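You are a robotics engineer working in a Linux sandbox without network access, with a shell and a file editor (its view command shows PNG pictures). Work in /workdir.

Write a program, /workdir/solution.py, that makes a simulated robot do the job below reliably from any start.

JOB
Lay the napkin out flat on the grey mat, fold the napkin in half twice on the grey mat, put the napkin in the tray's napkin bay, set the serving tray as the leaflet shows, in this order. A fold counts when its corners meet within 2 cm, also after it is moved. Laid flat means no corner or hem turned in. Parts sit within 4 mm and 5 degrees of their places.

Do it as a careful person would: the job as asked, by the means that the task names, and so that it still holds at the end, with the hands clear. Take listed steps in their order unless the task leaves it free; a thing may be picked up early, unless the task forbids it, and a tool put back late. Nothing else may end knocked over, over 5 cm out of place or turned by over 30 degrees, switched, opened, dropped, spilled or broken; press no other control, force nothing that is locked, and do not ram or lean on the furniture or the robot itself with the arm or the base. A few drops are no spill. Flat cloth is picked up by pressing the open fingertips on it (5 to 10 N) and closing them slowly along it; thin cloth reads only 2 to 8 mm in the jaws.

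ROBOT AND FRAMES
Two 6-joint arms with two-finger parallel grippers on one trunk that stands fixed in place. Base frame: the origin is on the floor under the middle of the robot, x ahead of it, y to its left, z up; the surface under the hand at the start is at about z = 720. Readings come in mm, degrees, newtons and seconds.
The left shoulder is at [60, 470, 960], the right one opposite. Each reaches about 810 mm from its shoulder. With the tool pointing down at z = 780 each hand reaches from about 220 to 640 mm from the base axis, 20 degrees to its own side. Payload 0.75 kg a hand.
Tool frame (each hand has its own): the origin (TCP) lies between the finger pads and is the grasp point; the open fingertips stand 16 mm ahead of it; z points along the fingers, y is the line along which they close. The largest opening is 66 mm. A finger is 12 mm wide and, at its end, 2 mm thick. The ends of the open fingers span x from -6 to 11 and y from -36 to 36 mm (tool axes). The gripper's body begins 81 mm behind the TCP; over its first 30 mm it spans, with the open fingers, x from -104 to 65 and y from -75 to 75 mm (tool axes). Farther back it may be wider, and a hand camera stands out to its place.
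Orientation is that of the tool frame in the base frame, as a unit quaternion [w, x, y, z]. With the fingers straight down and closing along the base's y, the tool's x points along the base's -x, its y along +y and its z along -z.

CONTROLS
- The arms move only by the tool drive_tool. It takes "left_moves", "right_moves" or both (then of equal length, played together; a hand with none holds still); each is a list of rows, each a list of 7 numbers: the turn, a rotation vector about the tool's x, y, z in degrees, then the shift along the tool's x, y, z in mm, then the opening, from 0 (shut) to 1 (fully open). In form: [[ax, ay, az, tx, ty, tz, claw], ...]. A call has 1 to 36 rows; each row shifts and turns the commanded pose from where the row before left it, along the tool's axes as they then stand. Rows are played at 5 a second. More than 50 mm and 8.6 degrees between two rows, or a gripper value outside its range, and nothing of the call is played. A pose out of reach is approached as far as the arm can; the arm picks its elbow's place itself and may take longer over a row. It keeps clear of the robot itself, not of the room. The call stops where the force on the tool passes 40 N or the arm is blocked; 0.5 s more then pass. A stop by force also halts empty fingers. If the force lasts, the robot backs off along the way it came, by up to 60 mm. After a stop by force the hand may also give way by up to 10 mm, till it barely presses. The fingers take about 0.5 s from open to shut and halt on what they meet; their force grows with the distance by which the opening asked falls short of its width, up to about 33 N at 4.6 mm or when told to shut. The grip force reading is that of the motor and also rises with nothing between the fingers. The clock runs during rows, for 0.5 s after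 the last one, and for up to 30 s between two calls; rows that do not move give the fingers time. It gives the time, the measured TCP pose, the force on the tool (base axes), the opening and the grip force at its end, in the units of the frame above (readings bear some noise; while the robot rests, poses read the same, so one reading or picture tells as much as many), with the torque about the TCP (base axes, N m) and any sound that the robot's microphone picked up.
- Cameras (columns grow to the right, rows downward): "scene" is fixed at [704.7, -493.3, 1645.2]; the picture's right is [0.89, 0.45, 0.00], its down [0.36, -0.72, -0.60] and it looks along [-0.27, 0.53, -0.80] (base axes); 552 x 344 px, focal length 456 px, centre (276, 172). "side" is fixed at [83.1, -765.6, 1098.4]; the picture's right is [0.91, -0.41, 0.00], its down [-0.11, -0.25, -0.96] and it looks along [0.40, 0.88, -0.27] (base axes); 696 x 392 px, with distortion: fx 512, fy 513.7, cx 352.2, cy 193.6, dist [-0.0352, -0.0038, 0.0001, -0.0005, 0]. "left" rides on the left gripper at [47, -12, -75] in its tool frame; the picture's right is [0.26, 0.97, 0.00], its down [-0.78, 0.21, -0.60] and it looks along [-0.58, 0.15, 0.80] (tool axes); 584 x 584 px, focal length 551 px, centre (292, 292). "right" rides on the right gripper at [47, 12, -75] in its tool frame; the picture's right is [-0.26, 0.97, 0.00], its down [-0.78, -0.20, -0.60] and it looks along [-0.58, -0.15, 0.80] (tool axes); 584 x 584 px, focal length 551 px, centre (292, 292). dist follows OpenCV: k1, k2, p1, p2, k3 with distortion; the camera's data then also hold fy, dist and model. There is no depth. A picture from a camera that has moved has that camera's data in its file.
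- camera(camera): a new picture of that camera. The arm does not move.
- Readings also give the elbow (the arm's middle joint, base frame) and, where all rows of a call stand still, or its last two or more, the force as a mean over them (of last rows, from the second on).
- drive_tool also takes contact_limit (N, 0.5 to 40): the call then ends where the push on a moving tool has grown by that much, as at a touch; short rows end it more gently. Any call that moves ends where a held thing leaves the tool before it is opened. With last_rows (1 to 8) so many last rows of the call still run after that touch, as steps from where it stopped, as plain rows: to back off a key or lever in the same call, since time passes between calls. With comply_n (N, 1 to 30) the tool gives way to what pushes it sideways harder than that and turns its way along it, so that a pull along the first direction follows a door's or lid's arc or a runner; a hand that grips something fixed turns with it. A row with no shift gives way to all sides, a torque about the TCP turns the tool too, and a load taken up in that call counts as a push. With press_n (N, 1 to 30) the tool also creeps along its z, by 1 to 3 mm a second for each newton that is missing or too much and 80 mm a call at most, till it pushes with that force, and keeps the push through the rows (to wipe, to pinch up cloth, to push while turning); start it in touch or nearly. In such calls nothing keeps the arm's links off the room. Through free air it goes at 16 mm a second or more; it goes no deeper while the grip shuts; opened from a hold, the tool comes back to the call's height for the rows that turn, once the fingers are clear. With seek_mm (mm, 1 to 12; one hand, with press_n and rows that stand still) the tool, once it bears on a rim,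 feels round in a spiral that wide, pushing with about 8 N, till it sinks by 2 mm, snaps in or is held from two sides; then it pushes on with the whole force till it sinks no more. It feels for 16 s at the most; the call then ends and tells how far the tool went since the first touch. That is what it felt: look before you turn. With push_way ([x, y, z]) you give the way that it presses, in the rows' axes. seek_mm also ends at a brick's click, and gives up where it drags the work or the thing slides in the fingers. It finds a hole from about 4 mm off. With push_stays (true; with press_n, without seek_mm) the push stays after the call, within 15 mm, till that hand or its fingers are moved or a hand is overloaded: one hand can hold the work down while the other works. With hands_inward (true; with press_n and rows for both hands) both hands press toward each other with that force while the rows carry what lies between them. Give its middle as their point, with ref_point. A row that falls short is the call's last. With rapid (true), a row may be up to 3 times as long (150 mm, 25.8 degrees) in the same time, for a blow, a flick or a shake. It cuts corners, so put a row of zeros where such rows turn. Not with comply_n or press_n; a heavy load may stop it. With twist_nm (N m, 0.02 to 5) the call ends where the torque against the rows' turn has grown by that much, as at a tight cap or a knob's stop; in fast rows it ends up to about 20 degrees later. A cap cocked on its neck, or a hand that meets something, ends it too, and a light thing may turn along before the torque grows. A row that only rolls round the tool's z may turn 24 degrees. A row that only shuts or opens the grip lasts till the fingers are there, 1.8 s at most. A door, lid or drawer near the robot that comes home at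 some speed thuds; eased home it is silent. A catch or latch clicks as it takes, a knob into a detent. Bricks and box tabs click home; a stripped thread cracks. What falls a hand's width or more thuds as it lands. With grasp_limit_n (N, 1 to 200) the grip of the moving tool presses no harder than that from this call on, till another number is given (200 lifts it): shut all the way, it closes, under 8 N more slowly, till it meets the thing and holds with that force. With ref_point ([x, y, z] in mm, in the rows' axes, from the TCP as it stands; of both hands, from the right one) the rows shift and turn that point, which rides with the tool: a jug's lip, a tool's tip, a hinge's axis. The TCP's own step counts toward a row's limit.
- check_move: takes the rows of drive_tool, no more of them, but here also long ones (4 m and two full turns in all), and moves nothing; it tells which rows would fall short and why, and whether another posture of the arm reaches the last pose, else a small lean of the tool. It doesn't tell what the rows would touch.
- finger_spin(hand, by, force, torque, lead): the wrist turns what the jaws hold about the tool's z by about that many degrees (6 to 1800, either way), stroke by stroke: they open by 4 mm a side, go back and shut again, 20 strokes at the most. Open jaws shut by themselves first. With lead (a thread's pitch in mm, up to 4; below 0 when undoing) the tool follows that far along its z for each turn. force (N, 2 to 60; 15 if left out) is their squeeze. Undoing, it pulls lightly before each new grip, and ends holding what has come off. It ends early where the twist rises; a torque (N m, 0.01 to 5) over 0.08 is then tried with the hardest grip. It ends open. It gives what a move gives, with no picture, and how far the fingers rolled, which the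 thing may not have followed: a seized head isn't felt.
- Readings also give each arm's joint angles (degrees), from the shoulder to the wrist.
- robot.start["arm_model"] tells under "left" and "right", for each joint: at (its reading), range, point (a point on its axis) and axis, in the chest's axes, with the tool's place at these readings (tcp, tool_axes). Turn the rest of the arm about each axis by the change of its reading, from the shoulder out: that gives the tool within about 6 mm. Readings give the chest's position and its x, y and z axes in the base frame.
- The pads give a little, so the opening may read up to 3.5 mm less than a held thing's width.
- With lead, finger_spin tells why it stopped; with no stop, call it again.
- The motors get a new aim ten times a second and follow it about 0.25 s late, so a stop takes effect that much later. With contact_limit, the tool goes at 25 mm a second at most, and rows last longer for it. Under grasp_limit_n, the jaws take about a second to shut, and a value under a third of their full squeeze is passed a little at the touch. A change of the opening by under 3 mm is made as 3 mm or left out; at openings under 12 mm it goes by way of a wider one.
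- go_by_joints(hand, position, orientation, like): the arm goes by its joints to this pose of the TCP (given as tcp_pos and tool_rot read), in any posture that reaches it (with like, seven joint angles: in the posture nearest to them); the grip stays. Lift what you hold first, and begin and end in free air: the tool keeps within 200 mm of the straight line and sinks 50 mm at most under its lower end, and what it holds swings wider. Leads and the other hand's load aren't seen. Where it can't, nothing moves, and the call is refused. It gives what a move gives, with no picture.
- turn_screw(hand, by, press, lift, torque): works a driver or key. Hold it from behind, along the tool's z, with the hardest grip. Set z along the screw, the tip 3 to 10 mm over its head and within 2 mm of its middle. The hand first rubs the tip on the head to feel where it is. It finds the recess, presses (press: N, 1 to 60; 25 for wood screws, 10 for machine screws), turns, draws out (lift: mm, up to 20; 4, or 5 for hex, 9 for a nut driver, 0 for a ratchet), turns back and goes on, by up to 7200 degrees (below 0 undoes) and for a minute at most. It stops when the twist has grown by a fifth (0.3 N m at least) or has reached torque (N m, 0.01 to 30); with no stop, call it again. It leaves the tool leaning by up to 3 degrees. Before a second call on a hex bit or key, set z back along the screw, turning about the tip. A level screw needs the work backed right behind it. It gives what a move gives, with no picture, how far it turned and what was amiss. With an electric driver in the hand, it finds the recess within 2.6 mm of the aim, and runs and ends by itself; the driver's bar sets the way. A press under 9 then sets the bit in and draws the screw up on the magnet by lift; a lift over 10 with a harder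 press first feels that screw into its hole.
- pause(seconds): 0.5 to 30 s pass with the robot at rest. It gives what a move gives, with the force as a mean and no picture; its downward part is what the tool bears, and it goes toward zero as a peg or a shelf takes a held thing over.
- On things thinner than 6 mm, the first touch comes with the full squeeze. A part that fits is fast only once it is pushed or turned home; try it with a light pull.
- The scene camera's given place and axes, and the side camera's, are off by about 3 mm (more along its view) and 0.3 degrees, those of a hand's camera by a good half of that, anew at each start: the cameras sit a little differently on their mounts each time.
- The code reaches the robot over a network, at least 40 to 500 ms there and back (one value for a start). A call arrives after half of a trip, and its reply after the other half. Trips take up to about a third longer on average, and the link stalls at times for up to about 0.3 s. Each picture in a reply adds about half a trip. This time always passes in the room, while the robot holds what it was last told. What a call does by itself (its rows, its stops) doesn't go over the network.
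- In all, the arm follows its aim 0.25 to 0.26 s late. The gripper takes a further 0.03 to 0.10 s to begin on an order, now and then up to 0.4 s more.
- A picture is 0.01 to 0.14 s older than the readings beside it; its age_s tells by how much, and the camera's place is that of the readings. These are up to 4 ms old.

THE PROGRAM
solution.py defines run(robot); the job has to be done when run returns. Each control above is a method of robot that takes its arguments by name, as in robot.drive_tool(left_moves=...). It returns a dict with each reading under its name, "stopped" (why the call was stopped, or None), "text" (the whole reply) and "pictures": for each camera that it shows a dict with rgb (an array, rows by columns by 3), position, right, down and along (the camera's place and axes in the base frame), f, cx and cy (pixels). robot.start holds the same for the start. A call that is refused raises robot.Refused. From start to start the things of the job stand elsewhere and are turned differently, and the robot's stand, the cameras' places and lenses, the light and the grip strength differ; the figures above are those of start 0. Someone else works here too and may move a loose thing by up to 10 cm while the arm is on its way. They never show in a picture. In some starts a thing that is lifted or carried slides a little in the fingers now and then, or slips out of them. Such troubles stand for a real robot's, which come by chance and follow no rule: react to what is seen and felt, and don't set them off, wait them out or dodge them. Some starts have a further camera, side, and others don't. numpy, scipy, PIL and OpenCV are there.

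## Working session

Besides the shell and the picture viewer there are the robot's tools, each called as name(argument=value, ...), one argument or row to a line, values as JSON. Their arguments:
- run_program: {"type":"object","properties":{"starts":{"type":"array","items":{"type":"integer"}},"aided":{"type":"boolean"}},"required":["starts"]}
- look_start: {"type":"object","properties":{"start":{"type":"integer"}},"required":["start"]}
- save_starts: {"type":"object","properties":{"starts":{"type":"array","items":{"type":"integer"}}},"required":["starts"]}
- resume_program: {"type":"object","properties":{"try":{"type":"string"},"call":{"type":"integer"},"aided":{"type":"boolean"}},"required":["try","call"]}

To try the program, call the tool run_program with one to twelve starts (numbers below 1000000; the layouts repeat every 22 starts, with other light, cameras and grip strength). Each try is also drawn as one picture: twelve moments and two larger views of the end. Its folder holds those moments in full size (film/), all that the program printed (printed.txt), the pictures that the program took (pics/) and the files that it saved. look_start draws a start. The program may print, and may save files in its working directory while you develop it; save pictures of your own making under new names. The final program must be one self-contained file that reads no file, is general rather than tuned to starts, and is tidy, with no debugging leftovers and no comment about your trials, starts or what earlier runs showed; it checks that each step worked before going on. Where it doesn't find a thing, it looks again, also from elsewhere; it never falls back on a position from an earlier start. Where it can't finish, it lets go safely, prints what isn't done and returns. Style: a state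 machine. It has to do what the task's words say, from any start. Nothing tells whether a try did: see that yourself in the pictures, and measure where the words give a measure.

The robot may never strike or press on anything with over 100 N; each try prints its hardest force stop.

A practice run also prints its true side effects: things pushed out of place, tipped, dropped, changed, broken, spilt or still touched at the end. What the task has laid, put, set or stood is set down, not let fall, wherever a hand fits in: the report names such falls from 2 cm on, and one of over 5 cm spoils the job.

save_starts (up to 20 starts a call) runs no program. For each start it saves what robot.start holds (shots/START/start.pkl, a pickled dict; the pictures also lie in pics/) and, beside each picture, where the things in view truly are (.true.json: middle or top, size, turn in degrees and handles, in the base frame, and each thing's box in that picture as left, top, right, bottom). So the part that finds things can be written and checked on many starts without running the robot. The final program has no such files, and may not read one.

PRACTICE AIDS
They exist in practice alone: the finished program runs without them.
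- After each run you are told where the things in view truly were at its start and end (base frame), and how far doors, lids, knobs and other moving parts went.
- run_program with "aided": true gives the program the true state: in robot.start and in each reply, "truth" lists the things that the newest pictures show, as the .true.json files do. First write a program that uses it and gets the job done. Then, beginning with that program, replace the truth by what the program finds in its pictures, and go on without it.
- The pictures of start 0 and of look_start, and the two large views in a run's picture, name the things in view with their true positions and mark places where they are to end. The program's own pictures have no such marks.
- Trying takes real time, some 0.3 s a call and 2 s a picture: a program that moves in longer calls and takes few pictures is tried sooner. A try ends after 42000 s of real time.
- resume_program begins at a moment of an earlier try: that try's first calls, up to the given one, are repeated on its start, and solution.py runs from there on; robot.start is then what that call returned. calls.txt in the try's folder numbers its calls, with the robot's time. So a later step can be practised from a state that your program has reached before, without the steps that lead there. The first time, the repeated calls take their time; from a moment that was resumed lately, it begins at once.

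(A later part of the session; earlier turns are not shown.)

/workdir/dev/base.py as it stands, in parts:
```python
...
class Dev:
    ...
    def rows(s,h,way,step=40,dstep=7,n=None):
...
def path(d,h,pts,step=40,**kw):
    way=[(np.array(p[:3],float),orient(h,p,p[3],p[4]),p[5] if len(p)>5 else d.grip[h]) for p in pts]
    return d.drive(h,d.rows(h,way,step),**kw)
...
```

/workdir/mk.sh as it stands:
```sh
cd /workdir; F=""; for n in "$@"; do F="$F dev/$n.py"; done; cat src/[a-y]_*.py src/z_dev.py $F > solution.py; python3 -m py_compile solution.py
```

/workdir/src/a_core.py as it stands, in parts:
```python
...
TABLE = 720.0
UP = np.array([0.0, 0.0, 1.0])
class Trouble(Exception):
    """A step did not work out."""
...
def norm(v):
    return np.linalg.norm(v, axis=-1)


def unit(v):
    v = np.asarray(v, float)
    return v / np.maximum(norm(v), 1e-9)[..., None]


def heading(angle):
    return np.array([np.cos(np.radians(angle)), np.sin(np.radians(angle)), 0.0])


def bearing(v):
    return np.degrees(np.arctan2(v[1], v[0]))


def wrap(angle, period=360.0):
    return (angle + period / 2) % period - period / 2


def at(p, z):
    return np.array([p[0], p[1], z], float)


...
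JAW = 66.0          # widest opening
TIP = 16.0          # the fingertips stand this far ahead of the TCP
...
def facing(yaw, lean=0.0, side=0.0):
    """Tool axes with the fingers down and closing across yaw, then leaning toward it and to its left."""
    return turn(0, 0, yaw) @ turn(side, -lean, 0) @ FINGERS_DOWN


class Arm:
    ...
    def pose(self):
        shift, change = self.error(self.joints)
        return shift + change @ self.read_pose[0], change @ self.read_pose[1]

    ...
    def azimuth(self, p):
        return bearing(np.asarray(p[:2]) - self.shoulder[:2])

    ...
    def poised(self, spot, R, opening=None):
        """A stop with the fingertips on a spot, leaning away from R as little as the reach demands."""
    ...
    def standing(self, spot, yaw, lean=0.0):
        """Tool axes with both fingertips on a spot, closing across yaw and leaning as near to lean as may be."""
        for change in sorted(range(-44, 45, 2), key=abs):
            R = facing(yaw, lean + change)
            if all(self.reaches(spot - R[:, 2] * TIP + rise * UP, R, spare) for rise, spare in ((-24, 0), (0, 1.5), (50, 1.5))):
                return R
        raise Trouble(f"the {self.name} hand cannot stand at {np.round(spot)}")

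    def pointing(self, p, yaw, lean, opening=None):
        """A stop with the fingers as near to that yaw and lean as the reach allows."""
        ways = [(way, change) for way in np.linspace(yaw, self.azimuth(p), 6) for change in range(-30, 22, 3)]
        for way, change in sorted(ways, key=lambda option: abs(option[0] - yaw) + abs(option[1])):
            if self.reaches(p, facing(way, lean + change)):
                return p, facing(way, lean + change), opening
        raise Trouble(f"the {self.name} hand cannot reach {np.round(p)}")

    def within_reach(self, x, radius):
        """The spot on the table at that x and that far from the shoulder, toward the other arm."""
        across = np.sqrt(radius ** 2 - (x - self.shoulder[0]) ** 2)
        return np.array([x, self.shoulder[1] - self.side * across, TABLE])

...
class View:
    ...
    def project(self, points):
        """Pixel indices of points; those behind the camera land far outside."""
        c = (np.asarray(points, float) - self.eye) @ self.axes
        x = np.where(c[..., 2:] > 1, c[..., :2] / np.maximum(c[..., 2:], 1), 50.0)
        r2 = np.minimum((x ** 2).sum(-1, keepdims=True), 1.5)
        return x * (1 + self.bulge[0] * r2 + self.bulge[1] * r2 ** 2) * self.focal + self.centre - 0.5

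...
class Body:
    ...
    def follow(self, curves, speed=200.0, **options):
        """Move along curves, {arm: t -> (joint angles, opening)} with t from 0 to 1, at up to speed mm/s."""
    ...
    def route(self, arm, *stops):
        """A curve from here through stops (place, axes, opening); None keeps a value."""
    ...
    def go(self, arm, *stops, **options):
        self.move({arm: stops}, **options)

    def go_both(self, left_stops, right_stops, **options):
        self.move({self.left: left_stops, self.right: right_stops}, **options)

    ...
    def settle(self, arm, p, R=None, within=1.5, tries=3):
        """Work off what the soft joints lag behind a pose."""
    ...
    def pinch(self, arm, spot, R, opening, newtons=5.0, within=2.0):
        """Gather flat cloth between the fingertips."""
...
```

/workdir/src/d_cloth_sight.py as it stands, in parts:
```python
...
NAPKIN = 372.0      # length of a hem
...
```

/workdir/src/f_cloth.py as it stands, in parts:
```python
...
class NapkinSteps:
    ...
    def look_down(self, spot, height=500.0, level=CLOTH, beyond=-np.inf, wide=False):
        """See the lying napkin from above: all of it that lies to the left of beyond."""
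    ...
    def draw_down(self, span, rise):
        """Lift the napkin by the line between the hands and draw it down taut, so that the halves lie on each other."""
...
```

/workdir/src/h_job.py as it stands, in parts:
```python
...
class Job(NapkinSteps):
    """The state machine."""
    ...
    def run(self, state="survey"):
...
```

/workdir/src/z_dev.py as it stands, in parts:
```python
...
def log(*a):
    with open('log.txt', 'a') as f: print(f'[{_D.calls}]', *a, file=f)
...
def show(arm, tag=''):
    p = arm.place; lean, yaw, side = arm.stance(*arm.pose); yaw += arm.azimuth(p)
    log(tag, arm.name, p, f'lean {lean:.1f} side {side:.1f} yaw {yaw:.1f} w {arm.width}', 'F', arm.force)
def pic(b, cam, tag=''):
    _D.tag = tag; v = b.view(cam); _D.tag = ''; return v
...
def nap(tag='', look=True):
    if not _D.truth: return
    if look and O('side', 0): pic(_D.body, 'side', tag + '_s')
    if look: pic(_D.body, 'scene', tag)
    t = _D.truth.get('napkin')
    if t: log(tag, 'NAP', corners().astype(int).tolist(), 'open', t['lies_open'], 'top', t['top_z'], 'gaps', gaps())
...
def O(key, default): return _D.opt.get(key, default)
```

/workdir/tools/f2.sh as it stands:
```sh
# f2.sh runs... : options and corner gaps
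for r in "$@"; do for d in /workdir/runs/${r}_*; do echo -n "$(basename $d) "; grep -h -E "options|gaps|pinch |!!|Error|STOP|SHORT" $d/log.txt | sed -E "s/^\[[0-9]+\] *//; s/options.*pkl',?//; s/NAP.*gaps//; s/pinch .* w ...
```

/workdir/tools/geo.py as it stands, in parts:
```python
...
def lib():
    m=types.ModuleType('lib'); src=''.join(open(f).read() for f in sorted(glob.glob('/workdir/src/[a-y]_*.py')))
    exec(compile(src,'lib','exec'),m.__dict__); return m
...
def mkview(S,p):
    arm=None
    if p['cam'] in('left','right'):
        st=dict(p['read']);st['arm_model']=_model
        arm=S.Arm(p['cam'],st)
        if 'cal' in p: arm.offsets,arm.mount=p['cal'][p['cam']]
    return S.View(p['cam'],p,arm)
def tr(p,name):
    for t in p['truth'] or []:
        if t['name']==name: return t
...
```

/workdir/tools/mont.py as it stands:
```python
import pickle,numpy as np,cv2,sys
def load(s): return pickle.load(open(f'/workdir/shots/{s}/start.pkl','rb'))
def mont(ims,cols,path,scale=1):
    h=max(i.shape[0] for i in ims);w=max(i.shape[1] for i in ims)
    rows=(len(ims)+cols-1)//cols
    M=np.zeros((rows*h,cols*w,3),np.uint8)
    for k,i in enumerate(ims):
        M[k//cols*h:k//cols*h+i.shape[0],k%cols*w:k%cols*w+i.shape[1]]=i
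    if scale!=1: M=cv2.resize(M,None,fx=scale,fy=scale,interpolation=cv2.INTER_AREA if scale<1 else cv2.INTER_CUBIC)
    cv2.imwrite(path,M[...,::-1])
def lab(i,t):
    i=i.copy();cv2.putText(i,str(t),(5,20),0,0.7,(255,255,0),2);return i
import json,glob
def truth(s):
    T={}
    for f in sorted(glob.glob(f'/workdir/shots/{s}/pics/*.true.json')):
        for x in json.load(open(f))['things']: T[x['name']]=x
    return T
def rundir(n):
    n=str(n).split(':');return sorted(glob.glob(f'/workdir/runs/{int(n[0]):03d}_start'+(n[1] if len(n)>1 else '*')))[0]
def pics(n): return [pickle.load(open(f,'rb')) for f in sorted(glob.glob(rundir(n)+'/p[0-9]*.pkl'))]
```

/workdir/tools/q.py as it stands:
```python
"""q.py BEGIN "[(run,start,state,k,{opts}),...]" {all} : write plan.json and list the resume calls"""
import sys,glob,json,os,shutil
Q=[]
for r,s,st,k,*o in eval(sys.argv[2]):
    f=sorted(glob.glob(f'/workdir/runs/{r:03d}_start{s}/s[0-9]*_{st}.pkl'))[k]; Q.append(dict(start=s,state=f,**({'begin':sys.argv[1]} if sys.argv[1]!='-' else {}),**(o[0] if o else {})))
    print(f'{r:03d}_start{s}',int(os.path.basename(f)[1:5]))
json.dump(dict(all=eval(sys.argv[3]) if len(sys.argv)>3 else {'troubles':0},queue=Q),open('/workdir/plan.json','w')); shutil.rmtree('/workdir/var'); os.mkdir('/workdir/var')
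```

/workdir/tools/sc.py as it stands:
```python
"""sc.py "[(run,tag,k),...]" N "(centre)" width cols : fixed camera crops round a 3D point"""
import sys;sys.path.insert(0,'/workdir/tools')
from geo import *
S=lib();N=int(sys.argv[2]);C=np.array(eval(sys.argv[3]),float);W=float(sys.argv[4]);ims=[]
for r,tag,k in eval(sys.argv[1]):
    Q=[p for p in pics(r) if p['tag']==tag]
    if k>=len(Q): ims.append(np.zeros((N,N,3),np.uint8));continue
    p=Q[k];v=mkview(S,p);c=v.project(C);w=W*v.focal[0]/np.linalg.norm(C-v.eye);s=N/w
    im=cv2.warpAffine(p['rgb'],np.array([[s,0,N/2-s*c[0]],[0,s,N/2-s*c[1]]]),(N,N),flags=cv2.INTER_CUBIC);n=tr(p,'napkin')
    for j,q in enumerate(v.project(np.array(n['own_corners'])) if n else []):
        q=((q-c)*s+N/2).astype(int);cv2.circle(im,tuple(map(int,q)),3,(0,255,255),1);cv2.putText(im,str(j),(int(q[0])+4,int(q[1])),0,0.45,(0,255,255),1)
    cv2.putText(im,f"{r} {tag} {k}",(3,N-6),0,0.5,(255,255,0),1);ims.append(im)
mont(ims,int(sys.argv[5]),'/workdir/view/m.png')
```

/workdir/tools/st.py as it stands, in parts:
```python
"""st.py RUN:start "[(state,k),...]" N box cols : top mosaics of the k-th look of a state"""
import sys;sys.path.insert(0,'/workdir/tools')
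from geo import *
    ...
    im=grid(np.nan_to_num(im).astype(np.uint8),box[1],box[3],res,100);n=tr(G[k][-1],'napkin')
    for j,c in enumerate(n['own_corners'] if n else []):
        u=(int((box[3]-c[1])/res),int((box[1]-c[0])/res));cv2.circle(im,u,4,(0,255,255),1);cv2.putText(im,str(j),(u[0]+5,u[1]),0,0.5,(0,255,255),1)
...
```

View /workdir/view/m.png

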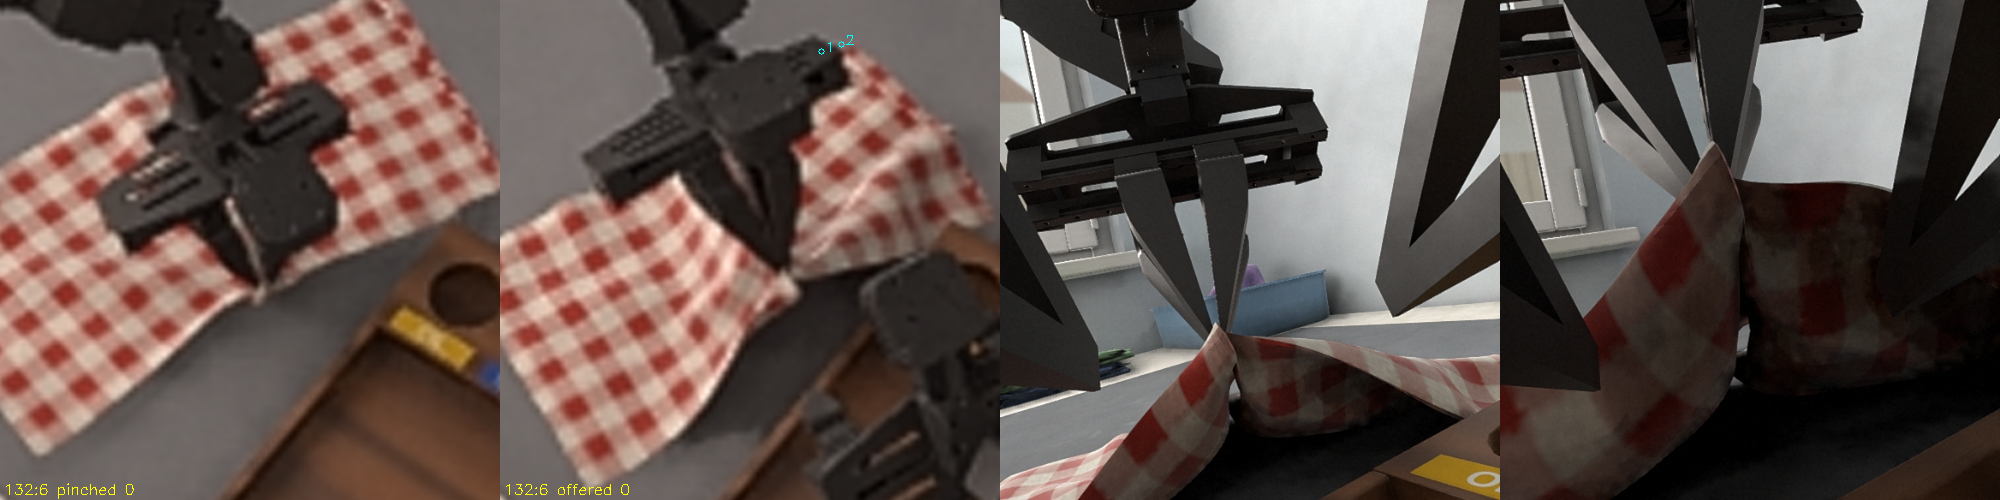

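```bash
cd /workdir && cat > dev/x.py <<'E'
def _begin2(self):
    self.napkin_yaw = self.strip.frame.yaw
    return 'turn_strip'
Job.begin2 = _begin2
def rel(tag, way):
    c = corners(); c = (c - c.mean(0)) @ np.array([np.cross(way, UP), way, UP]).T
    log('   rel', tag, '(crease,way,up)', np.round(c).astype(int).tolist())
def _hand2(self):
    body, left, right = self.body, self.left, self.right
    corners = self.strip.corners(); crease = self.crease = heading(self.strip.frame.yaw); yaw = bearing(crease)
    edge = (corners[0] + corners[3]) / 2; inset = O('inset', 50); height = O('h', 76)
    spot = edge + crease * inset
    body.pinch(left, spot, left.standing(spot, yaw - 180, 15), O('open', 44)); nap('pinched')
    meeting = next(p for p in spot - np.outer(range(-10, 500, 2), crease) if norm((p - right.shoulder)[:2]) < O('radius', 765))
    raised, R = at(meeting, TABLE + height), left.pose[1]
    tips = raised - crease * O('ahead', 22) - UP * O('below', 12)
    _, level, _ = right.pointing(tips - crease * 14 + 8 * UP, yaw, O('lean', 60)); grip = tips - level[:, 2] * TIP
    body.go_both([left.poised(at(spot, TABLE + height / 2), R), left.poised(at(spot, TABLE + height), R), left.poised(raised, facing(yaw - 180, O('llean', 25)))],
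                 [(grip - level[:, 2] * gap, level, JAW) for gap in (170, 140, 100)], speed=110)
    body.settle(left, raised - left.pose[1][:, 2] * TIP, tries=1); nap('offered')
    grip = grip + left.tips - raised
    pic(body, right, 'near!')
    body.go(right, (grip - level[:, 2] * 6, level, O('ropen', 44)), speed=120); body.settle(right, grip, within=3); pic(body, right, 'at!')
    body.grip(right, 0, 2); show(right, '   closed'); log('   pinch w', right.width, 'F', right.tips - left.tips)
    self.run_left = NAPKIN / 2 - inset
    return 'zip'
def _zip(self):
    body, left, right, crease = self.body, self.left, self.right, self.crease
    top, R = left.tips, left.pose[1]
    far = self.run_left - O('short', 20)
    spot = at(top + crease * far, TABLE + O('z2', 22))
    body.grip(left, O('gap2', 20), 2)
    if body.follow({left: body.route(left, left.poised((top + spot) / 2 - O('sag', 6) * UP, R), left.poised(spot, R))}, speed=60):
        body.go(left, left.poised(spot, R), speed=60)
    body.settle(left, spot - left.pose[1][:, 2] * TIP, within=2.5, tries=2)
    nap('traced')
    if body.grip(left, 0, 4): body.grip(left, 0, 2)
    log('   pinch w', left.width, 'F', left.tips, right.tips); nap('ridge')
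    if not left.holds: raise Trouble("the fingers lost the ridge")
    self.draw_down(norm(left.tips - right.tips) - O('slack2', 0), O('rise2', 0))
    rel('end', unit(self.right.within_reach(338, 712) - self.right.within_reach(575, 762)))
    return "check_square"
Job.hand2, Job.zip = _hand2, _zip
E
sh mk.sh main x; python3 tools/q.py hand2 "[(131,6,'hand_over_fold',0,dict(side=1)),(131,6,'hand_over_fold',0,dict(side=1,gap2=7,z2=60,sag=0))]"
```

```text
131_start6 255
131_start6 255
```

resume_program(
  try="131_start6",
  call=255,
  aided=true,
)

```text
start 6: the program ran to its end; ended at 520 s after 37 calls; force stops 0; side effects: table napkin is still touched; picture: runs/136_start6/film.png
truly, at the start (base frame, mm): napkin middle [356.0, -28.0, 747.0], its own corners [[263.0, 68.0, 727.0], [301.0, -100.0, 727.0], [350.0, -38.0, 797.0], [444.0, 70.0, 727.0]], 21% lying open; grey mat top [518.0, 370.0, 720.0], turned -90.0 degrees; tray's napkin bay top [345.0, -21.0, 726.0], turned -89.0 degrees; serving tray middle [385.0, -20.0, 730.0], turned -89.0 degrees; oil cruet middle [603.0, -199.0, 767.0], turned 83.0 degrees; yellow stopper middle [549.0, -279.0, 733.0], turned 86.0 degrees; salt pot middle [442.0, -247.0, 743.0], turned -38.0 degrees; blue lid middle [480.0, -364.0, 732.0], turned -91.0 degrees; oregano pot middle [357.0, -249.0, 743.0], turned -5.0 degrees; green lid middle [341.0, -349.0, 732.0], turned -11.0 degrees; pepper pot middle [275.0, -221.0, 743.0], turned 3.0 degrees; black lid middle [250.0, -316.0, 732.0], turned 95.0 degrees; caper jar middle [443.0, -525.0, 753.0], turned -90.0 degrees; olive oil tin middle [312.0, -525.0, 740.0], turned 0.0 degrees; sea salt box middle [533.0, -520.0, 740.0], turned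 -86.0 degrees; shipping label middle [593.0, -645.0, 795.0], turned -90.0 degrees
truly, at the end (base frame, mm): napkin middle [455.0, 214.0, 729.0], its own corners [[347.0, 341.0, 721.0], [599.0, 259.0, 721.0], [611.0, 253.0, 721.0], [354.0, 340.0, 721.0]], 36% lying open; grey mat top [518.0, 370.0, 720.0], turned -90.0 degrees; tray's napkin bay top [345.0, -21.0, 726.0], turned -89.0 degrees; serving tray middle [385.0, -20.0, 730.0], turned -89.0 degrees; oil cruet middle [603.0, -199.0, 767.0], turned 83.0 degrees; yellow stopper middle [549.0, -279.0, 733.0], turned 86.0 degrees; salt pot middle [442.0, -247.0, 743.0], turned -38.0 degrees; blue lid middle [480.0, -364.0, 732.0], turned -91.0 degrees; oregano pot middle [357.0, -249.0, 743.0], turned -5.0 degrees; green lid middle [341.0, -349.0, 732.0], turned -11.0 degrees; pepper pot middle [275.0, -221.0, 743.0], turned 3.0 degrees; black lid middle [250.0, -316.0, 732.0], turned 95.0 degrees; tray leaflet middle [779.0, -101.0, 853.0], turned -89.0 degrees
zip: the fingers lost the ridge
```

resume_program(
  try="131_start6",
  call=255,
  aided=true,
)

```text
start 6: the program ran to its end; ended at 513 s after 26 calls; force stops 0; side effects: table napkin is still touched; picture: runs/137_start6/film.png
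truly, at the start (base frame, mm): napkin middle [356.0, -28.0, 747.0], its own corners [[263.0, 68.0, 727.0], [301.0, -100.0, 727.0], [350.0, -38.0, 797.0], [444.0, 70.0, 727.0]], 21% lying open; grey mat top [518.0, 370.0, 720.0], turned -90.0 degrees; tray's napkin bay top [345.0, -21.0, 726.0], turned -89.0 degrees; serving tray middle [385.0, -20.0, 730.0], turned -89.0 degrees; oil cruet middle [603.0, -199.0, 767.0], turned 83.0 degrees; yellow stopper middle [549.0, -279.0, 733.0], turned 86.0 degrees; salt pot middle [442.0, -247.0, 743.0], turned -38.0 degrees; blue lid middle [480.0, -364.0, 732.0], turned -91.0 degrees; oregano pot middle [357.0, -249.0, 743.0], turned -5.0 degrees; green lid middle [341.0, -349.0, 732.0], turned -11.0 degrees; pepper pot middle [275.0, -221.0, 743.0], turned 3.0 degrees; black lid middle [250.0, -316.0, 732.0], turned 95.0 degrees; caper jar middle [443.0, -525.0, 753.0], turned -90.0 degrees; olive oil tin middle [312.0, -525.0, 740.0], turned 0.0 degrees; sea salt box middle [533.0, -520.0, 740.0], turned -86.0 degrees; shipping label middle [593.0, -645.0, 795.0], turned -90.0 degrees
truly, at the end (base frame, mm): napkin middle [456.0, 224.0, 736.0], its own corners [[362.0, 349.0, 721.0], [584.0, 281.0, 721.0], [595.0, 272.0, 721.0], [368.0, 348.0, 721.0]], 33% lying open; grey mat top [518.0, 370.0, 720.0], turned -90.0 degrees; tray's napkin bay top [345.0, -21.0, 726.0], turned -89.0 degrees; serving tray middle [385.0, -20.0, 730.0], turned -89.0 degrees; oil cruet middle [603.0, -199.0, 767.0], turned 83.0 degrees; yellow stopper middle [549.0, -279.0, 733.0], turned 86.0 degrees; salt pot middle [442.0, -247.0, 743.0], turned -38.0 degrees; blue lid middle [480.0, -364.0, 732.0], turned -91.0 degrees; oregano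 pot middle [357.0, -249.0, 743.0], turned -5.0 degrees; green lid middle [341.0, -349.0, 732.0], turned -11.0 degrees; pepper pot middle [275.0, -221.0, 743.0], turned 3.0 degrees; black lid middle [250.0, -316.0, 732.0], turned 95.0 degrees; tray leaflet middle [779.0, -101.0, 853.0], turned -89.0 degrees
zip: the fingers lost the ridge
```

```bash
cd /workdir && cat > tools/row.py <<'E'
"""row.py "runs" start "items" "(centre)" "(box)" [N]: one row a run; item = tag[:k] (fixed camera crop), tag! (hand picture) or @state[:k] (top mosaic)"""
import sys,subprocess;sys.path.insert(0,'/workdir/tools')
from geo import *
runs,start,items,C,box=sys.argv[1:6];N=int(sys.argv[6]) if len(sys.argv)>6 else 250;rows=[];S=lib();C=np.array(eval(C),float)
for r in runs.split():
    rid=r if ':' in r else f'{r}:{start}';P=pics(rid);ims=[]
    for it in items.split():
        tag,k=(it+':0').split(':')[:2];k=int(k);im=np.zeros((N,N,3),np.uint8)
        if tag[0]=='@':
            if subprocess.run(['python3','/workdir/tools/st.py',str([(rid,tag[1:],k)]),str(N),box,'1'],capture_output=True).returncode==0:
                im=cv2.resize(cv2.imread('/workdir/view/m.png')[:,:,::-1].copy(),(N,N))
            ims.append(im);continue
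        Q=[p for p in P if p['tag']==tag]
        if k<len(Q):
            p=Q[k]
            if p['cam'] in('left','right'): im=cv2.resize(p['rgb'][::-1,::-1].copy(),(N,N),interpolation=cv2.INTER_AREA)
            else:
                v=mkview(S,p);c=v.project(C);s=N/(420*v.focal[0]/np.linalg.norm(C-v.eye))
                im=cv2.warpAffine(p['rgb'],np.array([[s,0,N/2-s*c[0]],[0,s,N/2-s*c[1]]]),(N,N),flags=cv2.INTER_CUBIC);n=tr(p,'napkin')
                for j,q in enumerate(v.project(np.array(n['own_corners'])) if n else []):
                    q=((q-c)*s+N/2).astype(int);cv2.circle(im,tuple(map(int,q)),3,(0,255,255),1);cv2.putText(im,str(j),(int(q[0])+4,int(q[1])),0,0.45,(0,255,255),1)
        cv2.putText(im,f"{rid} {tag} {k}",(3,N-6),0,0.45,(255,255,0),1);ims.append(im)
    rows.append(np.hstack(ims))
cv2.imwrite('/workdir/view/m.png',np.vstack(rows)[:,:,::-1])
E
sh tools/f2.sh 136 137; grep -h -E "span|rel" runs/13[67]*/log.txt | cut -c1-200; python3 tools/row.py "136 137" 6 "near! at! traced ridge hang_s laid @check_square" "(480,230,790)" "(230,590,50,410)"
```

```text
136_start6  begin: hand2,side: 1|w 2.3|pinched  [353,13,360,6,365,347]|offered  [261,13,268,6,274,255]|pinch w 0.0 F [ -8.9 -19.4 -12.1]|traced  [264,13,271,6,277,258]|pinch w 0.0 F [498.1 290.5 741.9] [448.9 161.5 783.7]|ridge  [265,13,271,7,278,258]|!! zip the fingers lost the ridge|
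137_start6  begin: hand2,side: 1,gap2: 7,z2: 60,sag: 0|w 3.2|pinched  [351,12,355,6,361,346]|offered  [239,13,245,6,251,233]|pinch w 1.5 F [ -9.3 -18.2 -13.9]|traced  [232,14,239,6,245,226]|pinch w 0.0 F [497.3 289.8 778.9] [447.7 163.9 779.9]|ridge  [232,14,239,6,245,226]|!! zip the fingers lost the ridge|
```

View /workdir/view/m.png

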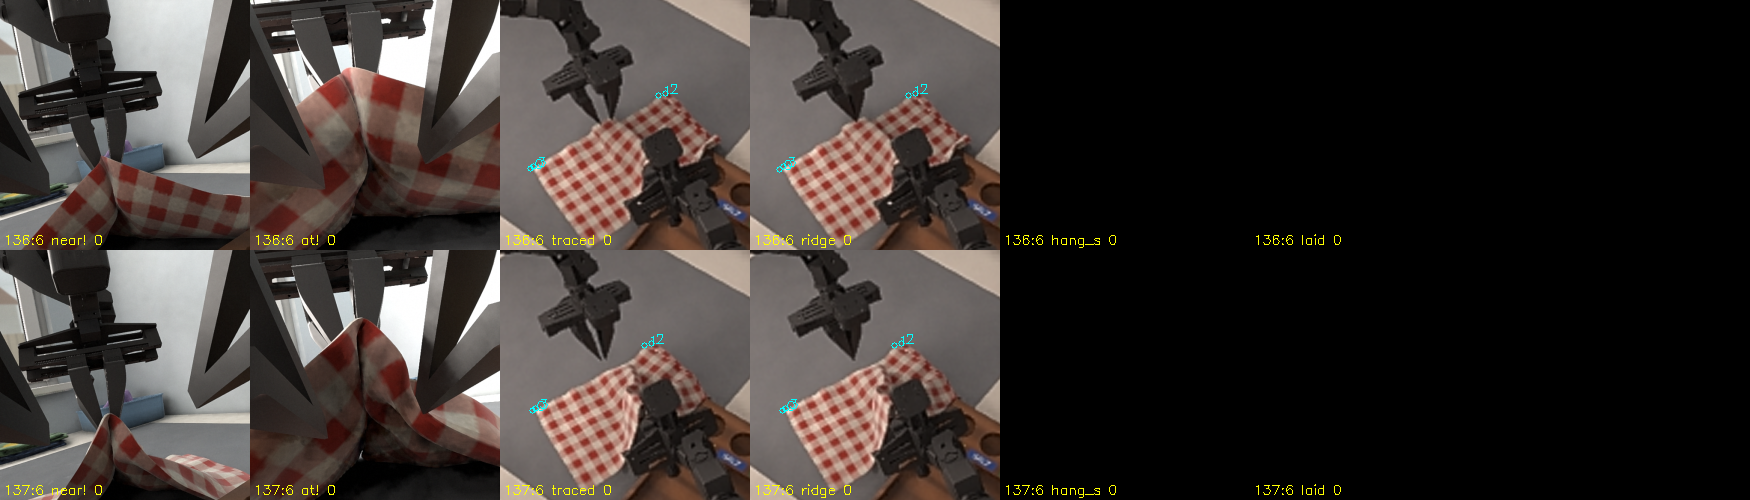

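```bash
cd /workdir && cat > dev/x.py <<'E'
def _turn_over(self, spot, goal, height, opening=40, newtons=3, first=30, last=-40, low=14, over=0, tag=''):
    body, left = self.body, self.left
    way = unit(at(goal - spot, 0)); yaw = bearing(way); run = norm(at(goal - spot, 0))
    sign = 1 if abs(wrap(yaw - left.azimuth((spot + goal) / 2))) < 100 else -1
    yaw += 0 if sign > 0 else 180
    body.pinch(left, spot, left.standing(spot, yaw, sign * first), opening, newtons)
    nap('pinched' + tag)
    stops = [left.poised(at(spot + way * (run + over * a / 180) * (1 - np.cos(np.radians(a))) / 2, TABLE + low * a / 180 + height * np.sin(np.radians(a))),
                         facing(yaw, sign * (first + (last - first) * a / 180))) for a in (25, 55, 90, 125, 155, 180)]
    body.go(left, *stops[:3], speed=O('speed', 120)); nap('top' + tag)
    body.go(left, *stops[3:], speed=O('speed', 120)); nap('down' + tag)
    log('   pinch w', left.width, 'F', left.tips - goal)
    body.grip(left, 36, 3)
    body.go(left, (left.place + way * 25 + 30 * UP, None, None), (left.place + way * 25 + 90 * UP, None, JAW), speed=140)
    nap('free' + tag)
Job.turn_over = _turn_over
def _over_c(self):
    C, P, P2, C2 = self.strip.corners()
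    u, v = unit(C2 - C), unit(P - C)
    a, b = O('in_u', 14), O('in_v', 30)
    self.turn_over(C + u * a + v * b, C2 - u * a + v * O('to_v', 14), O('h', 150))
    self.square = self.look_down((C2 + P2) / 2 - u * 100, 400)
    return 'flap'
Job.over_c = _over_c
Job.flap = lambda self: None
E
sh mk.sh main x; python3 tools/q.py over_c "[(110,6,'fold_second',0,dict(side=1)),(110,6,'fold_second',0,dict(side=1,h=80))]"
```

```text
110_start6 218
110_start6 218
```

resume_program(
  try="110_start6",
  call=218,
  aided=true,
)

```text
start 6: the program ran to its end; ended at 460 s after 32 calls; force stops 0; side effects: none; picture: runs/138_start6/film.png
truly, at the start (base frame, mm): napkin middle [356.0, -28.0, 747.0], its own corners [[263.0, 68.0, 727.0], [301.0, -100.0, 727.0], [350.0, -38.0, 797.0], [444.0, 70.0, 727.0]], 21% lying open; grey mat top [518.0, 370.0, 720.0], turned -90.0 degrees; tray's napkin bay top [345.0, -21.0, 726.0], turned -89.0 degrees; serving tray middle [385.0, -20.0, 730.0], turned -89.0 degrees; oil cruet middle [603.0, -199.0, 767.0], turned 83.0 degrees; yellow stopper middle [549.0, -279.0, 733.0], turned 86.0 degrees; salt pot middle [442.0, -247.0, 743.0], turned -38.0 degrees; blue lid middle [480.0, -364.0, 732.0], turned -91.0 degrees; oregano pot middle [357.0, -249.0, 743.0], turned -5.0 degrees; green lid middle [341.0, -349.0, 732.0], turned -11.0 degrees; pepper pot middle [275.0, -221.0, 743.0], turned 3.0 degrees; black lid middle [250.0, -316.0, 732.0], turned 95.0 degrees; caper jar middle [443.0, -525.0, 753.0], turned -90.0 degrees; olive oil tin middle [312.0, -525.0, 740.0], turned 0.0 degrees; sea salt box middle [533.0, -520.0, 740.0], turned -86.0 degrees; shipping label middle [593.0, -645.0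, 795.0], turned -90.0 degrees
truly, at the end (base frame, mm): napkin middle [466.0, 378.0, 722.0], its own corners [[629.0, 507.0, 721.0], [463.0, 176.0, 721.0], [452.0, 169.0, 721.0], [624.0, 500.0, 721.0]], 51% lying open; grey mat top [518.0, 370.0, 720.0], turned -90.0 degrees; tray's napkin bay top [345.0, -21.0, 726.0], turned -89.0 degrees; serving tray middle [385.0, -20.0, 730.0], turned -89.0 degrees; oil cruet middle [603.0, -199.0, 767.0], turned 83.0 degrees; yellow stopper middle [549.0, -279.0, 733.0], turned 86.0 degrees; salt pot middle [442.0, -247.0, 743.0], turned -38.0 degrees; blue lid middle [480.0, -364.0, 732.0], turned -91.0 degrees; oregano pot middle [357.0, -249.0, 743.0], turned -5.0 degrees; green lid middle [341.0, -349.0, 732.0], turned -11.0 degrees; pepper pot middle [275.0, -221.0, 743.0], turned 3.0 degrees; black lid middle [250.0, -316.0, 732.0], turned 95.0 degrees; folded t-shirt middle [422.0, 799.0, 751.0], turned -88.0 degrees; folded t-shirt middle [419.0, 803.0, 730.0], turned -91.0 degrees; olive oil tin middle [312.0, -525.0, 740.0], turned 0.0 degrees; caper jar middle [443.0, -525.0, 753.0], turned -90.0 degrees
```

resume_program(
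  try="110_start6",
  call=218,
  aided=true,
)

```text
start 6: the program ran to its end; ended at 429 s after 8 calls; force stops 0; side effects: none; picture: runs/139_start6/film.png
truly, at the start (base frame, mm): napkin middle [356.0, -28.0, 747.0], its own corners [[263.0, 68.0, 727.0], [301.0, -100.0, 727.0], [350.0, -38.0, 797.0], [444.0, 70.0, 727.0]], 21% lying open; grey mat top [518.0, 370.0, 720.0], turned -90.0 degrees; tray's napkin bay top [345.0, -21.0, 726.0], turned -89.0 degrees; serving tray middle [385.0, -20.0, 730.0], turned -89.0 degrees; oil cruet middle [603.0, -199.0, 767.0], turned 83.0 degrees; yellow stopper middle [549.0, -279.0, 733.0], turned 86.0 degrees; salt pot middle [442.0, -247.0, 743.0], turned -38.0 degrees; blue lid middle [480.0, -364.0, 732.0], turned -91.0 degrees; oregano pot middle [357.0, -249.0, 743.0], turned -5.0 degrees; green lid middle [341.0, -349.0, 732.0], turned -11.0 degrees; pepper pot middle [275.0, -221.0, 743.0], turned 3.0 degrees; black lid middle [250.0, -316.0, 732.0], turned 95.0 degrees; caper jar middle [443.0, -525.0, 753.0], turned -90.0 degrees; olive oil tin middle [312.0, -525.0, 740.0], turned 0.0 degrees; sea salt box middle [533.0, -520.0, 740.0], turned -86.0 degrees; shipping label middle [593.0, -645.0, 795.0], turned -90.0 degrees
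truly, at the end (base frame, mm): napkin middle [464.0, 377.0, 722.0], its own corners [[629.0, 503.0, 721.0], [461.0, 177.0, 721.0], [450.0, 170.0, 721.0], [623.0, 496.0, 721.0]], 51% lying open; grey mat top [518.0, 370.0, 720.0], turned -90.0 degrees; tray's napkin bay top [345.0, -21.0, 726.0], turned -89.0 degrees; serving tray middle [385.0, -20.0, 730.0], turned -89.0 degrees; oil cruet middle [603.0, -199.0, 767.0], turned 83.0 degrees; yellow stopper middle [549.0, -279.0, 733.0], turned 86.0 degrees; salt pot middle [442.0, -247.0, 743.0], turned -38.0 degrees; blue lid middle [480.0, -364.0, 732.0], turned -91.0 degrees; oregano pot middle [357.0, -249.0, 743.0], turned -5.0 degrees; green lid middle [341.0, -349.0, 732.0], turned -11.0 degrees; pepper pot middle [275.0, -221.0, 743.0], turned 3.0 degrees; black lid middle [250.0, -316.0, 732.0], turned 95.0 degrees; olive oil tin middle [312.0, -525.0, 740.0], turned 0.0 degrees; caper jar middle [443.0, -525.0, 753.0], turned -90.0 degrees
over_c: the fingers gathered no cloth
```

```bash
cd /workdir && sh tools/f2.sh 138 139; grep -h -E "Error|free" runs/13[89]*/log.txt | cut -c1-200; python3 tools/row.py "138 139" 6 "pinched top top_s down free @over_c" "(440,400,790)" "(250,650,250,650)" 300
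```

```text
138_start6  begin: over_c,side: 1|w 0.6|pinched  [370,13,373,8,381,361]|top  [370,13,373,8,381,361]|down  [370,13,373,8,381,361]|pinch w 0.0 F [ 6.1  2.3 18.2]|free  [370,13,373,8,381,361]|
139_start6  begin: over_c,side: 1,h: 80|w 0.0|!! over_c the fingers gathered no cloth|
[242] free NAP [[629, 507, 721], [463, 176, 721], [452, 169, 721], [624, 500, 721]] open 0.51 top 734.0 gaps [370, 13, 373, 8, 381, 361]
```

View /workdir/view/m.png

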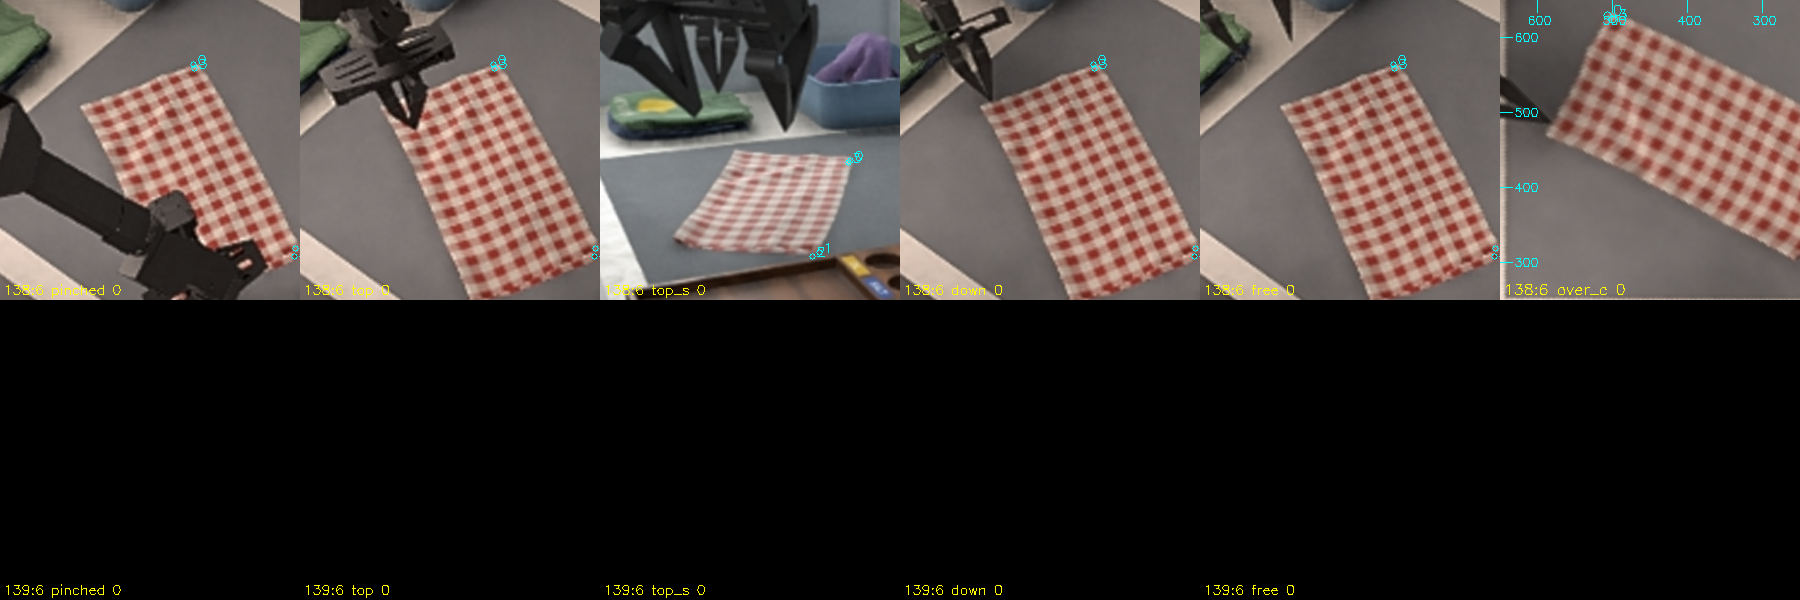

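```bash
cd /workdir && cut -c1-200 runs/138_start6/log.txt runs/139_start6/log.txt | grep -v NAP; python3 tools/sc.py "[('138:6','pinched',0),('138:6','pinched_s',0)]" 450 "(310,250,760)" 300 2; grep -n "def pinch" -A26 src_130/a_core.py
```

```text
[218] options {'troubles': 0, 'start': 6, 'state': '/workdir/runs/110_start6/s0218_fold_second.pkl', 'begin': 'over_c', 'side': 1}
[218] == over_c t=0 real=0
[230]    pinch [345.8 240.2 726.7] tips [ 2.8 -1.6  0.2] w 0.6 F [-0.6  1.6  8.2]
[238]    pinch w 0.0 F [ 6.1  2.3 18.2]
[250]    views 4 share 0.51 size [194.2 388.5] yaw -26.4 at [476.7 375.5]
[250] == flap t=460.1 real=112
[250] == end t=460.1 real=112
[218] options {'troubles': 0, 'start': 6, 'state': '/workdir/runs/110_start6/s0218_fold_second.pkl', 'begin': 'over_c', 'side': 1, 'h': 80}
[218] == over_c t=0 real=0
[224]    pinch [347.1 238.7 726.7] tips [ 2.3 -1.8  0.3] w 0.0 F [-0.2  0.9  6.5]
[226] !! over_c the fingers gathered no cloth
[226] == end t=429.4 real=43
526:    def pinch(self, arm, spot, R, opening, newtons=5.0, within=2.0, first=None):
527-        """Gather flat cloth between the fingertips; several layers are first pushed up into a ridge."""
528-        spot = self.touch(arm, spot, R, first or opening, within)
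529-        if first:
530-            ridge = O('ridge', 26)
531-            self.bear(arm, [(spot, R, width) for width in [first, *np.linspace(first, ridge, 10)]], newtons)
532-            self.bear(arm, [(spot + UP * rise, R, width) for rise, width in ((6, ridge), (12, ridge), (12, ridge), (12, opening), (12, opening), (6, opening))], 0)
533-            nap('ridge')  #D
534-            self.bear(arm, [(spot, R, opening)] * 2, newtons)
535-        widths = [opening, *np.linspace(opening, 0, 2 + int(opening / 5))]
536-        for _ in range(3):
537-            if not self.bear(arm, [(spot, R, width) for width in widths], newtons):
538-                break
539-            widths = np.linspace(arm.width, 0, 2 + int(arm.width / 5))
540-        log('   pinch', spot, 'tips', arm.tips - spot, 'w', arm.width, 'F', arm.force)  #D
541-        if not arm.holds:
542-            self.let_go(arm)
543-            raise Trouble("the fingers gathered no cloth")
544-
545-    def slide(self, arm, spot, goal, yaw):
546-        """Press the open fingertips on cloth and take it along to the goal."""
547-        first, last = arm.standing(spot, yaw), arm.standing(goal, yaw)
548-        way, twist = at(goal - spot, 0), turn_vector(last @ first.T)
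549-        spot = self.touch(arm, spot, first, 40, within=6)
550-        shares = ease(np.linspace(0, 1, 4 + int(max(norm(way) / 18, norm(twist) / 3.5))))
551-        self.bear(arm, [(spot + way * t, turn(twist * t) @ first, 40) for t in shares], 6)
552-        self.go(arm, (arm.place + 60 * UP, None, None))
```

View /workdir/view/m.png

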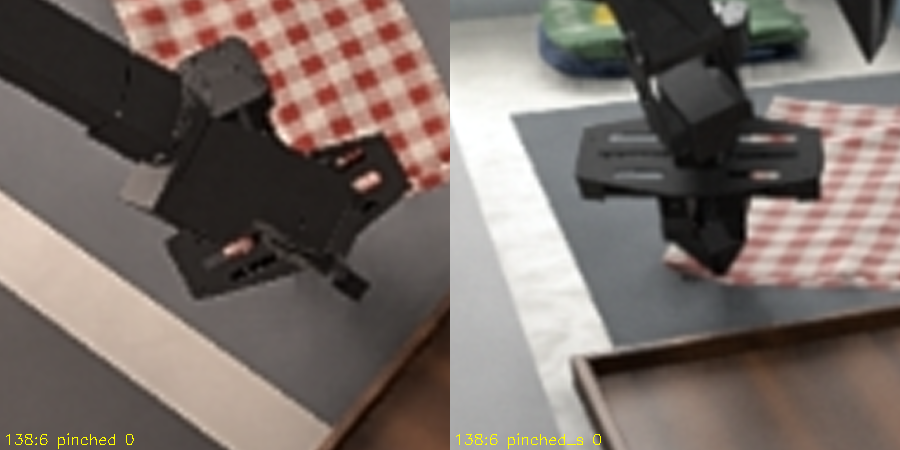

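```bash
cd /workdir && sed -i "s/O('in_u', 14), O('in_v', 30)/O('in_u', 24), O('in_v', 38)/; s/first=30/first=20/; s/O('to_v', 14)/O('to_v', 20)/; s/self.look_down((C2 + P2) \/ 2 - u \* 100, 400)/self.look_down((C2 + P2) \/ 2 - u * 100, 400, beyond=np.inf)/" dev/x.py; sh mk.sh main x; python3 tools/q.py over_c "[(110,6,'fold_second',0,dict(side=1)),(110,6,'fold_second',0,dict(side=1,h=80))]"
```

```text
110_start6 218
110_start6 218
```

resume_program(
  try="110_start6",
  call=218,
  aided=true,
)

```text
start 6: the program ran to its end; ended at 447 s after 26 calls; force stops 0; side effects: none; picture: runs/140_start6/film.png
truly, at the start (base frame, mm): napkin middle [356.0, -28.0, 747.0], its own corners [[263.0, 68.0, 727.0], [301.0, -100.0, 727.0], [350.0, -38.0, 797.0], [444.0, 70.0, 727.0]], 21% lying open; grey mat top [518.0, 370.0, 720.0], turned -90.0 degrees; tray's napkin bay top [345.0, -21.0, 726.0], turned -89.0 degrees; serving tray middle [385.0, -20.0, 730.0], turned -89.0 degrees; oil cruet middle [603.0, -199.0, 767.0], turned 83.0 degrees; yellow stopper middle [549.0, -279.0, 733.0], turned 86.0 degrees; salt pot middle [442.0, -247.0, 743.0], turned -38.0 degrees; blue lid middle [480.0, -364.0, 732.0], turned -91.0 degrees; oregano pot middle [357.0, -249.0, 743.0], turned -5.0 degrees; green lid middle [341.0, -349.0, 732.0], turned -11.0 degrees; pepper pot middle [275.0, -221.0, 743.0], turned 3.0 degrees; black lid middle [250.0, -316.0, 732.0], turned 95.0 degrees; caper jar middle [443.0, -525.0, 753.0], turned -90.0 degrees; olive oil tin middle [312.0, -525.0, 740.0], turned 0.0 degrees; sea salt box middle [533.0, -520.0, 740.0], turned -86.0 degrees; shipping label middle [593.0, -645.0, 795.0], turned -90.0 degrees
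truly, at the end (base frame, mm): napkin middle [482.0, 469.0, 726.0], its own corners [[625.0, 491.0, 721.0], [472.0, 454.0, 743.0], [423.0, 367.0, 722.0], [622.0, 490.0, 721.0]], 28% lying open; grey mat top [518.0, 370.0, 720.0], turned -90.0 degrees; tray's napkin bay top [345.0, -21.0, 726.0], turned -89.0 degrees; serving tray middle [385.0, -20.0, 730.0], turned -89.0 degrees; oil cruet middle [603.0, -199.0, 767.0], turned 83.0 degrees; yellow stopper middle [549.0, -279.0, 733.0], turned 86.0 degrees; salt pot middle [442.0, -247.0, 743.0], turned -38.0 degrees; blue lid middle [480.0, -364.0, 732.0], turned -91.0 degrees; oregano pot middle [357.0, -249.0, 743.0], turned -5.0 degrees; green lid middle [341.0, -349.0, 732.0], turned -11.0 degrees; pepper pot middle [275.0, -221.0, 743.0], turned 3.0 degrees; black lid middle [250.0, -316.0, 732.0], turned 95.0 degrees; olive oil tin middle [312.0, -525.0, 740.0], turned 0.0 degrees; caper jar middle [443.0, -525.0, 753.0], turned -90.0 degrees; folded t-shirt middle [422.0, 799.0, 751.0], turned -88.0 degrees; folded t-shirt middle [419.0, 804.0, 730.0], turned -90.0 degrees
```

resume_program(
  try="110_start6",
  call=218,
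  aided=true,
)

```text
start 6: the program ran to its end; ended at 447 s after 26 calls; force stops 0; side effects: none; picture: runs/141_start6/film.png
truly, at the start (base frame, mm): napkin middle [356.0, -28.0, 747.0], its own corners [[263.0, 68.0, 727.0], [301.0, -100.0, 727.0], [350.0, -38.0, 797.0], [444.0, 70.0, 727.0]], 21% lying open; grey mat top [518.0, 370.0, 720.0], turned -90.0 degrees; tray's napkin bay top [345.0, -21.0, 726.0], turned -89.0 degrees; serving tray middle [385.0, -20.0, 730.0], turned -89.0 degrees; oil cruet middle [603.0, -199.0, 767.0], turned 83.0 degrees; yellow stopper middle [549.0, -279.0, 733.0], turned 86.0 degrees; salt pot middle [442.0, -247.0, 743.0], turned -38.0 degrees; blue lid middle [480.0, -364.0, 732.0], turned -91.0 degrees; oregano pot middle [357.0, -249.0, 743.0], turned -5.0 degrees; green lid middle [341.0, -349.0, 732.0], turned -11.0 degrees; pepper pot middle [275.0, -221.0, 743.0], turned 3.0 degrees; black lid middle [250.0, -316.0, 732.0], turned 95.0 degrees; caper jar middle [443.0, -525.0, 753.0], turned -90.0 degrees; olive oil tin middle [312.0, -525.0, 740.0], turned 0.0 degrees; sea salt box middle [533.0, -520.0, 740.0], turned -86.0 degrees; shipping label middle [593.0, -645.0, 795.0], turned -90.0 degrees
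truly, at the end (base frame, mm): napkin middle [495.0, 467.0, 727.0], its own corners [[626.0, 498.0, 721.0], [419.0, 457.0, 735.0], [507.0, 380.0, 740.0], [623.0, 497.0, 721.0]], 26% lying open; grey mat top [518.0, 370.0, 720.0], turned -90.0 degrees; tray's napkin bay top [345.0, -21.0, 726.0], turned -89.0 degrees; serving tray middle [385.0, -20.0, 730.0], turned -89.0 degrees; oil cruet middle [603.0, -199.0, 767.0], turned 83.0 degrees; yellow stopper middle [549.0, -279.0, 733.0], turned 86.0 degrees; salt pot middle [442.0, -247.0, 743.0], turned -38.0 degrees; blue lid middle [480.0, -364.0, 732.0], turned -91.0 degrees; oregano pot middle [357.0, -249.0, 743.0], turned -5.0 degrees; green lid middle [341.0, -349.0, 732.0], turned -11.0 degrees; pepper pot middle [275.0, -221.0, 743.0], turned 3.0 degrees; black lid middle [250.0, -316.0, 732.0], turned 95.0 degrees; olive oil tin middle [312.0, -525.0, 740.0], turned 0.0 degrees; caper jar middle [443.0, -525.0, 753.0], turned -90.0 degrees; folded t-shirt middle [421.0, 799.0, 751.0], turned -88.0 degrees; folded t-shirt middle [418.0, 803.0, 730.0], turned -91.0 degrees
```

```bash
cd /workdir && sh tools/f2.sh 140 141; grep -h -E "Error|free" runs/14[01]*/log.txt | cut -c1-200; python3 tools/row.py "140 141" 6 "top top_s down free @over_c" "(480,440,790)" "(320,680,270,630)" 330
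```

```text
140_start6  begin: over_c,side: 1|w 1.7|pinched  [370,25,367,2,369,368]|top  [249,92,279,3,282,246]|down  [159,103,233,3,236,156]|pinch w 1.7 F [ 5.6  1.9 19.2]|free  [158,102,233,3,237,155]|
141_start6  begin: over_c,side: 1,h: 80|w 1.7|pinched  [370,23,368,4,371,367]|top  [283,140,257,4,260,279]|down  [208,121,173,3,176,205]|pinch w 1.7 F [ 5.6  0.6 19.6]|free  [211,117,165,3,168,208]|
[242] free NAP [[625, 491, 721], [472, 454, 743], [423, 367, 722], [622, 490, 721]] open 0.28 top 753.0 gaps [158, 102, 233, 3, 237, 155]
[242] free NAP [[626, 498, 721], [419, 457, 735], [507, 380, 740], [623, 497, 721]] open 0.26 top 754.0 gaps [211, 117, 165, 3, 168, 208]
```

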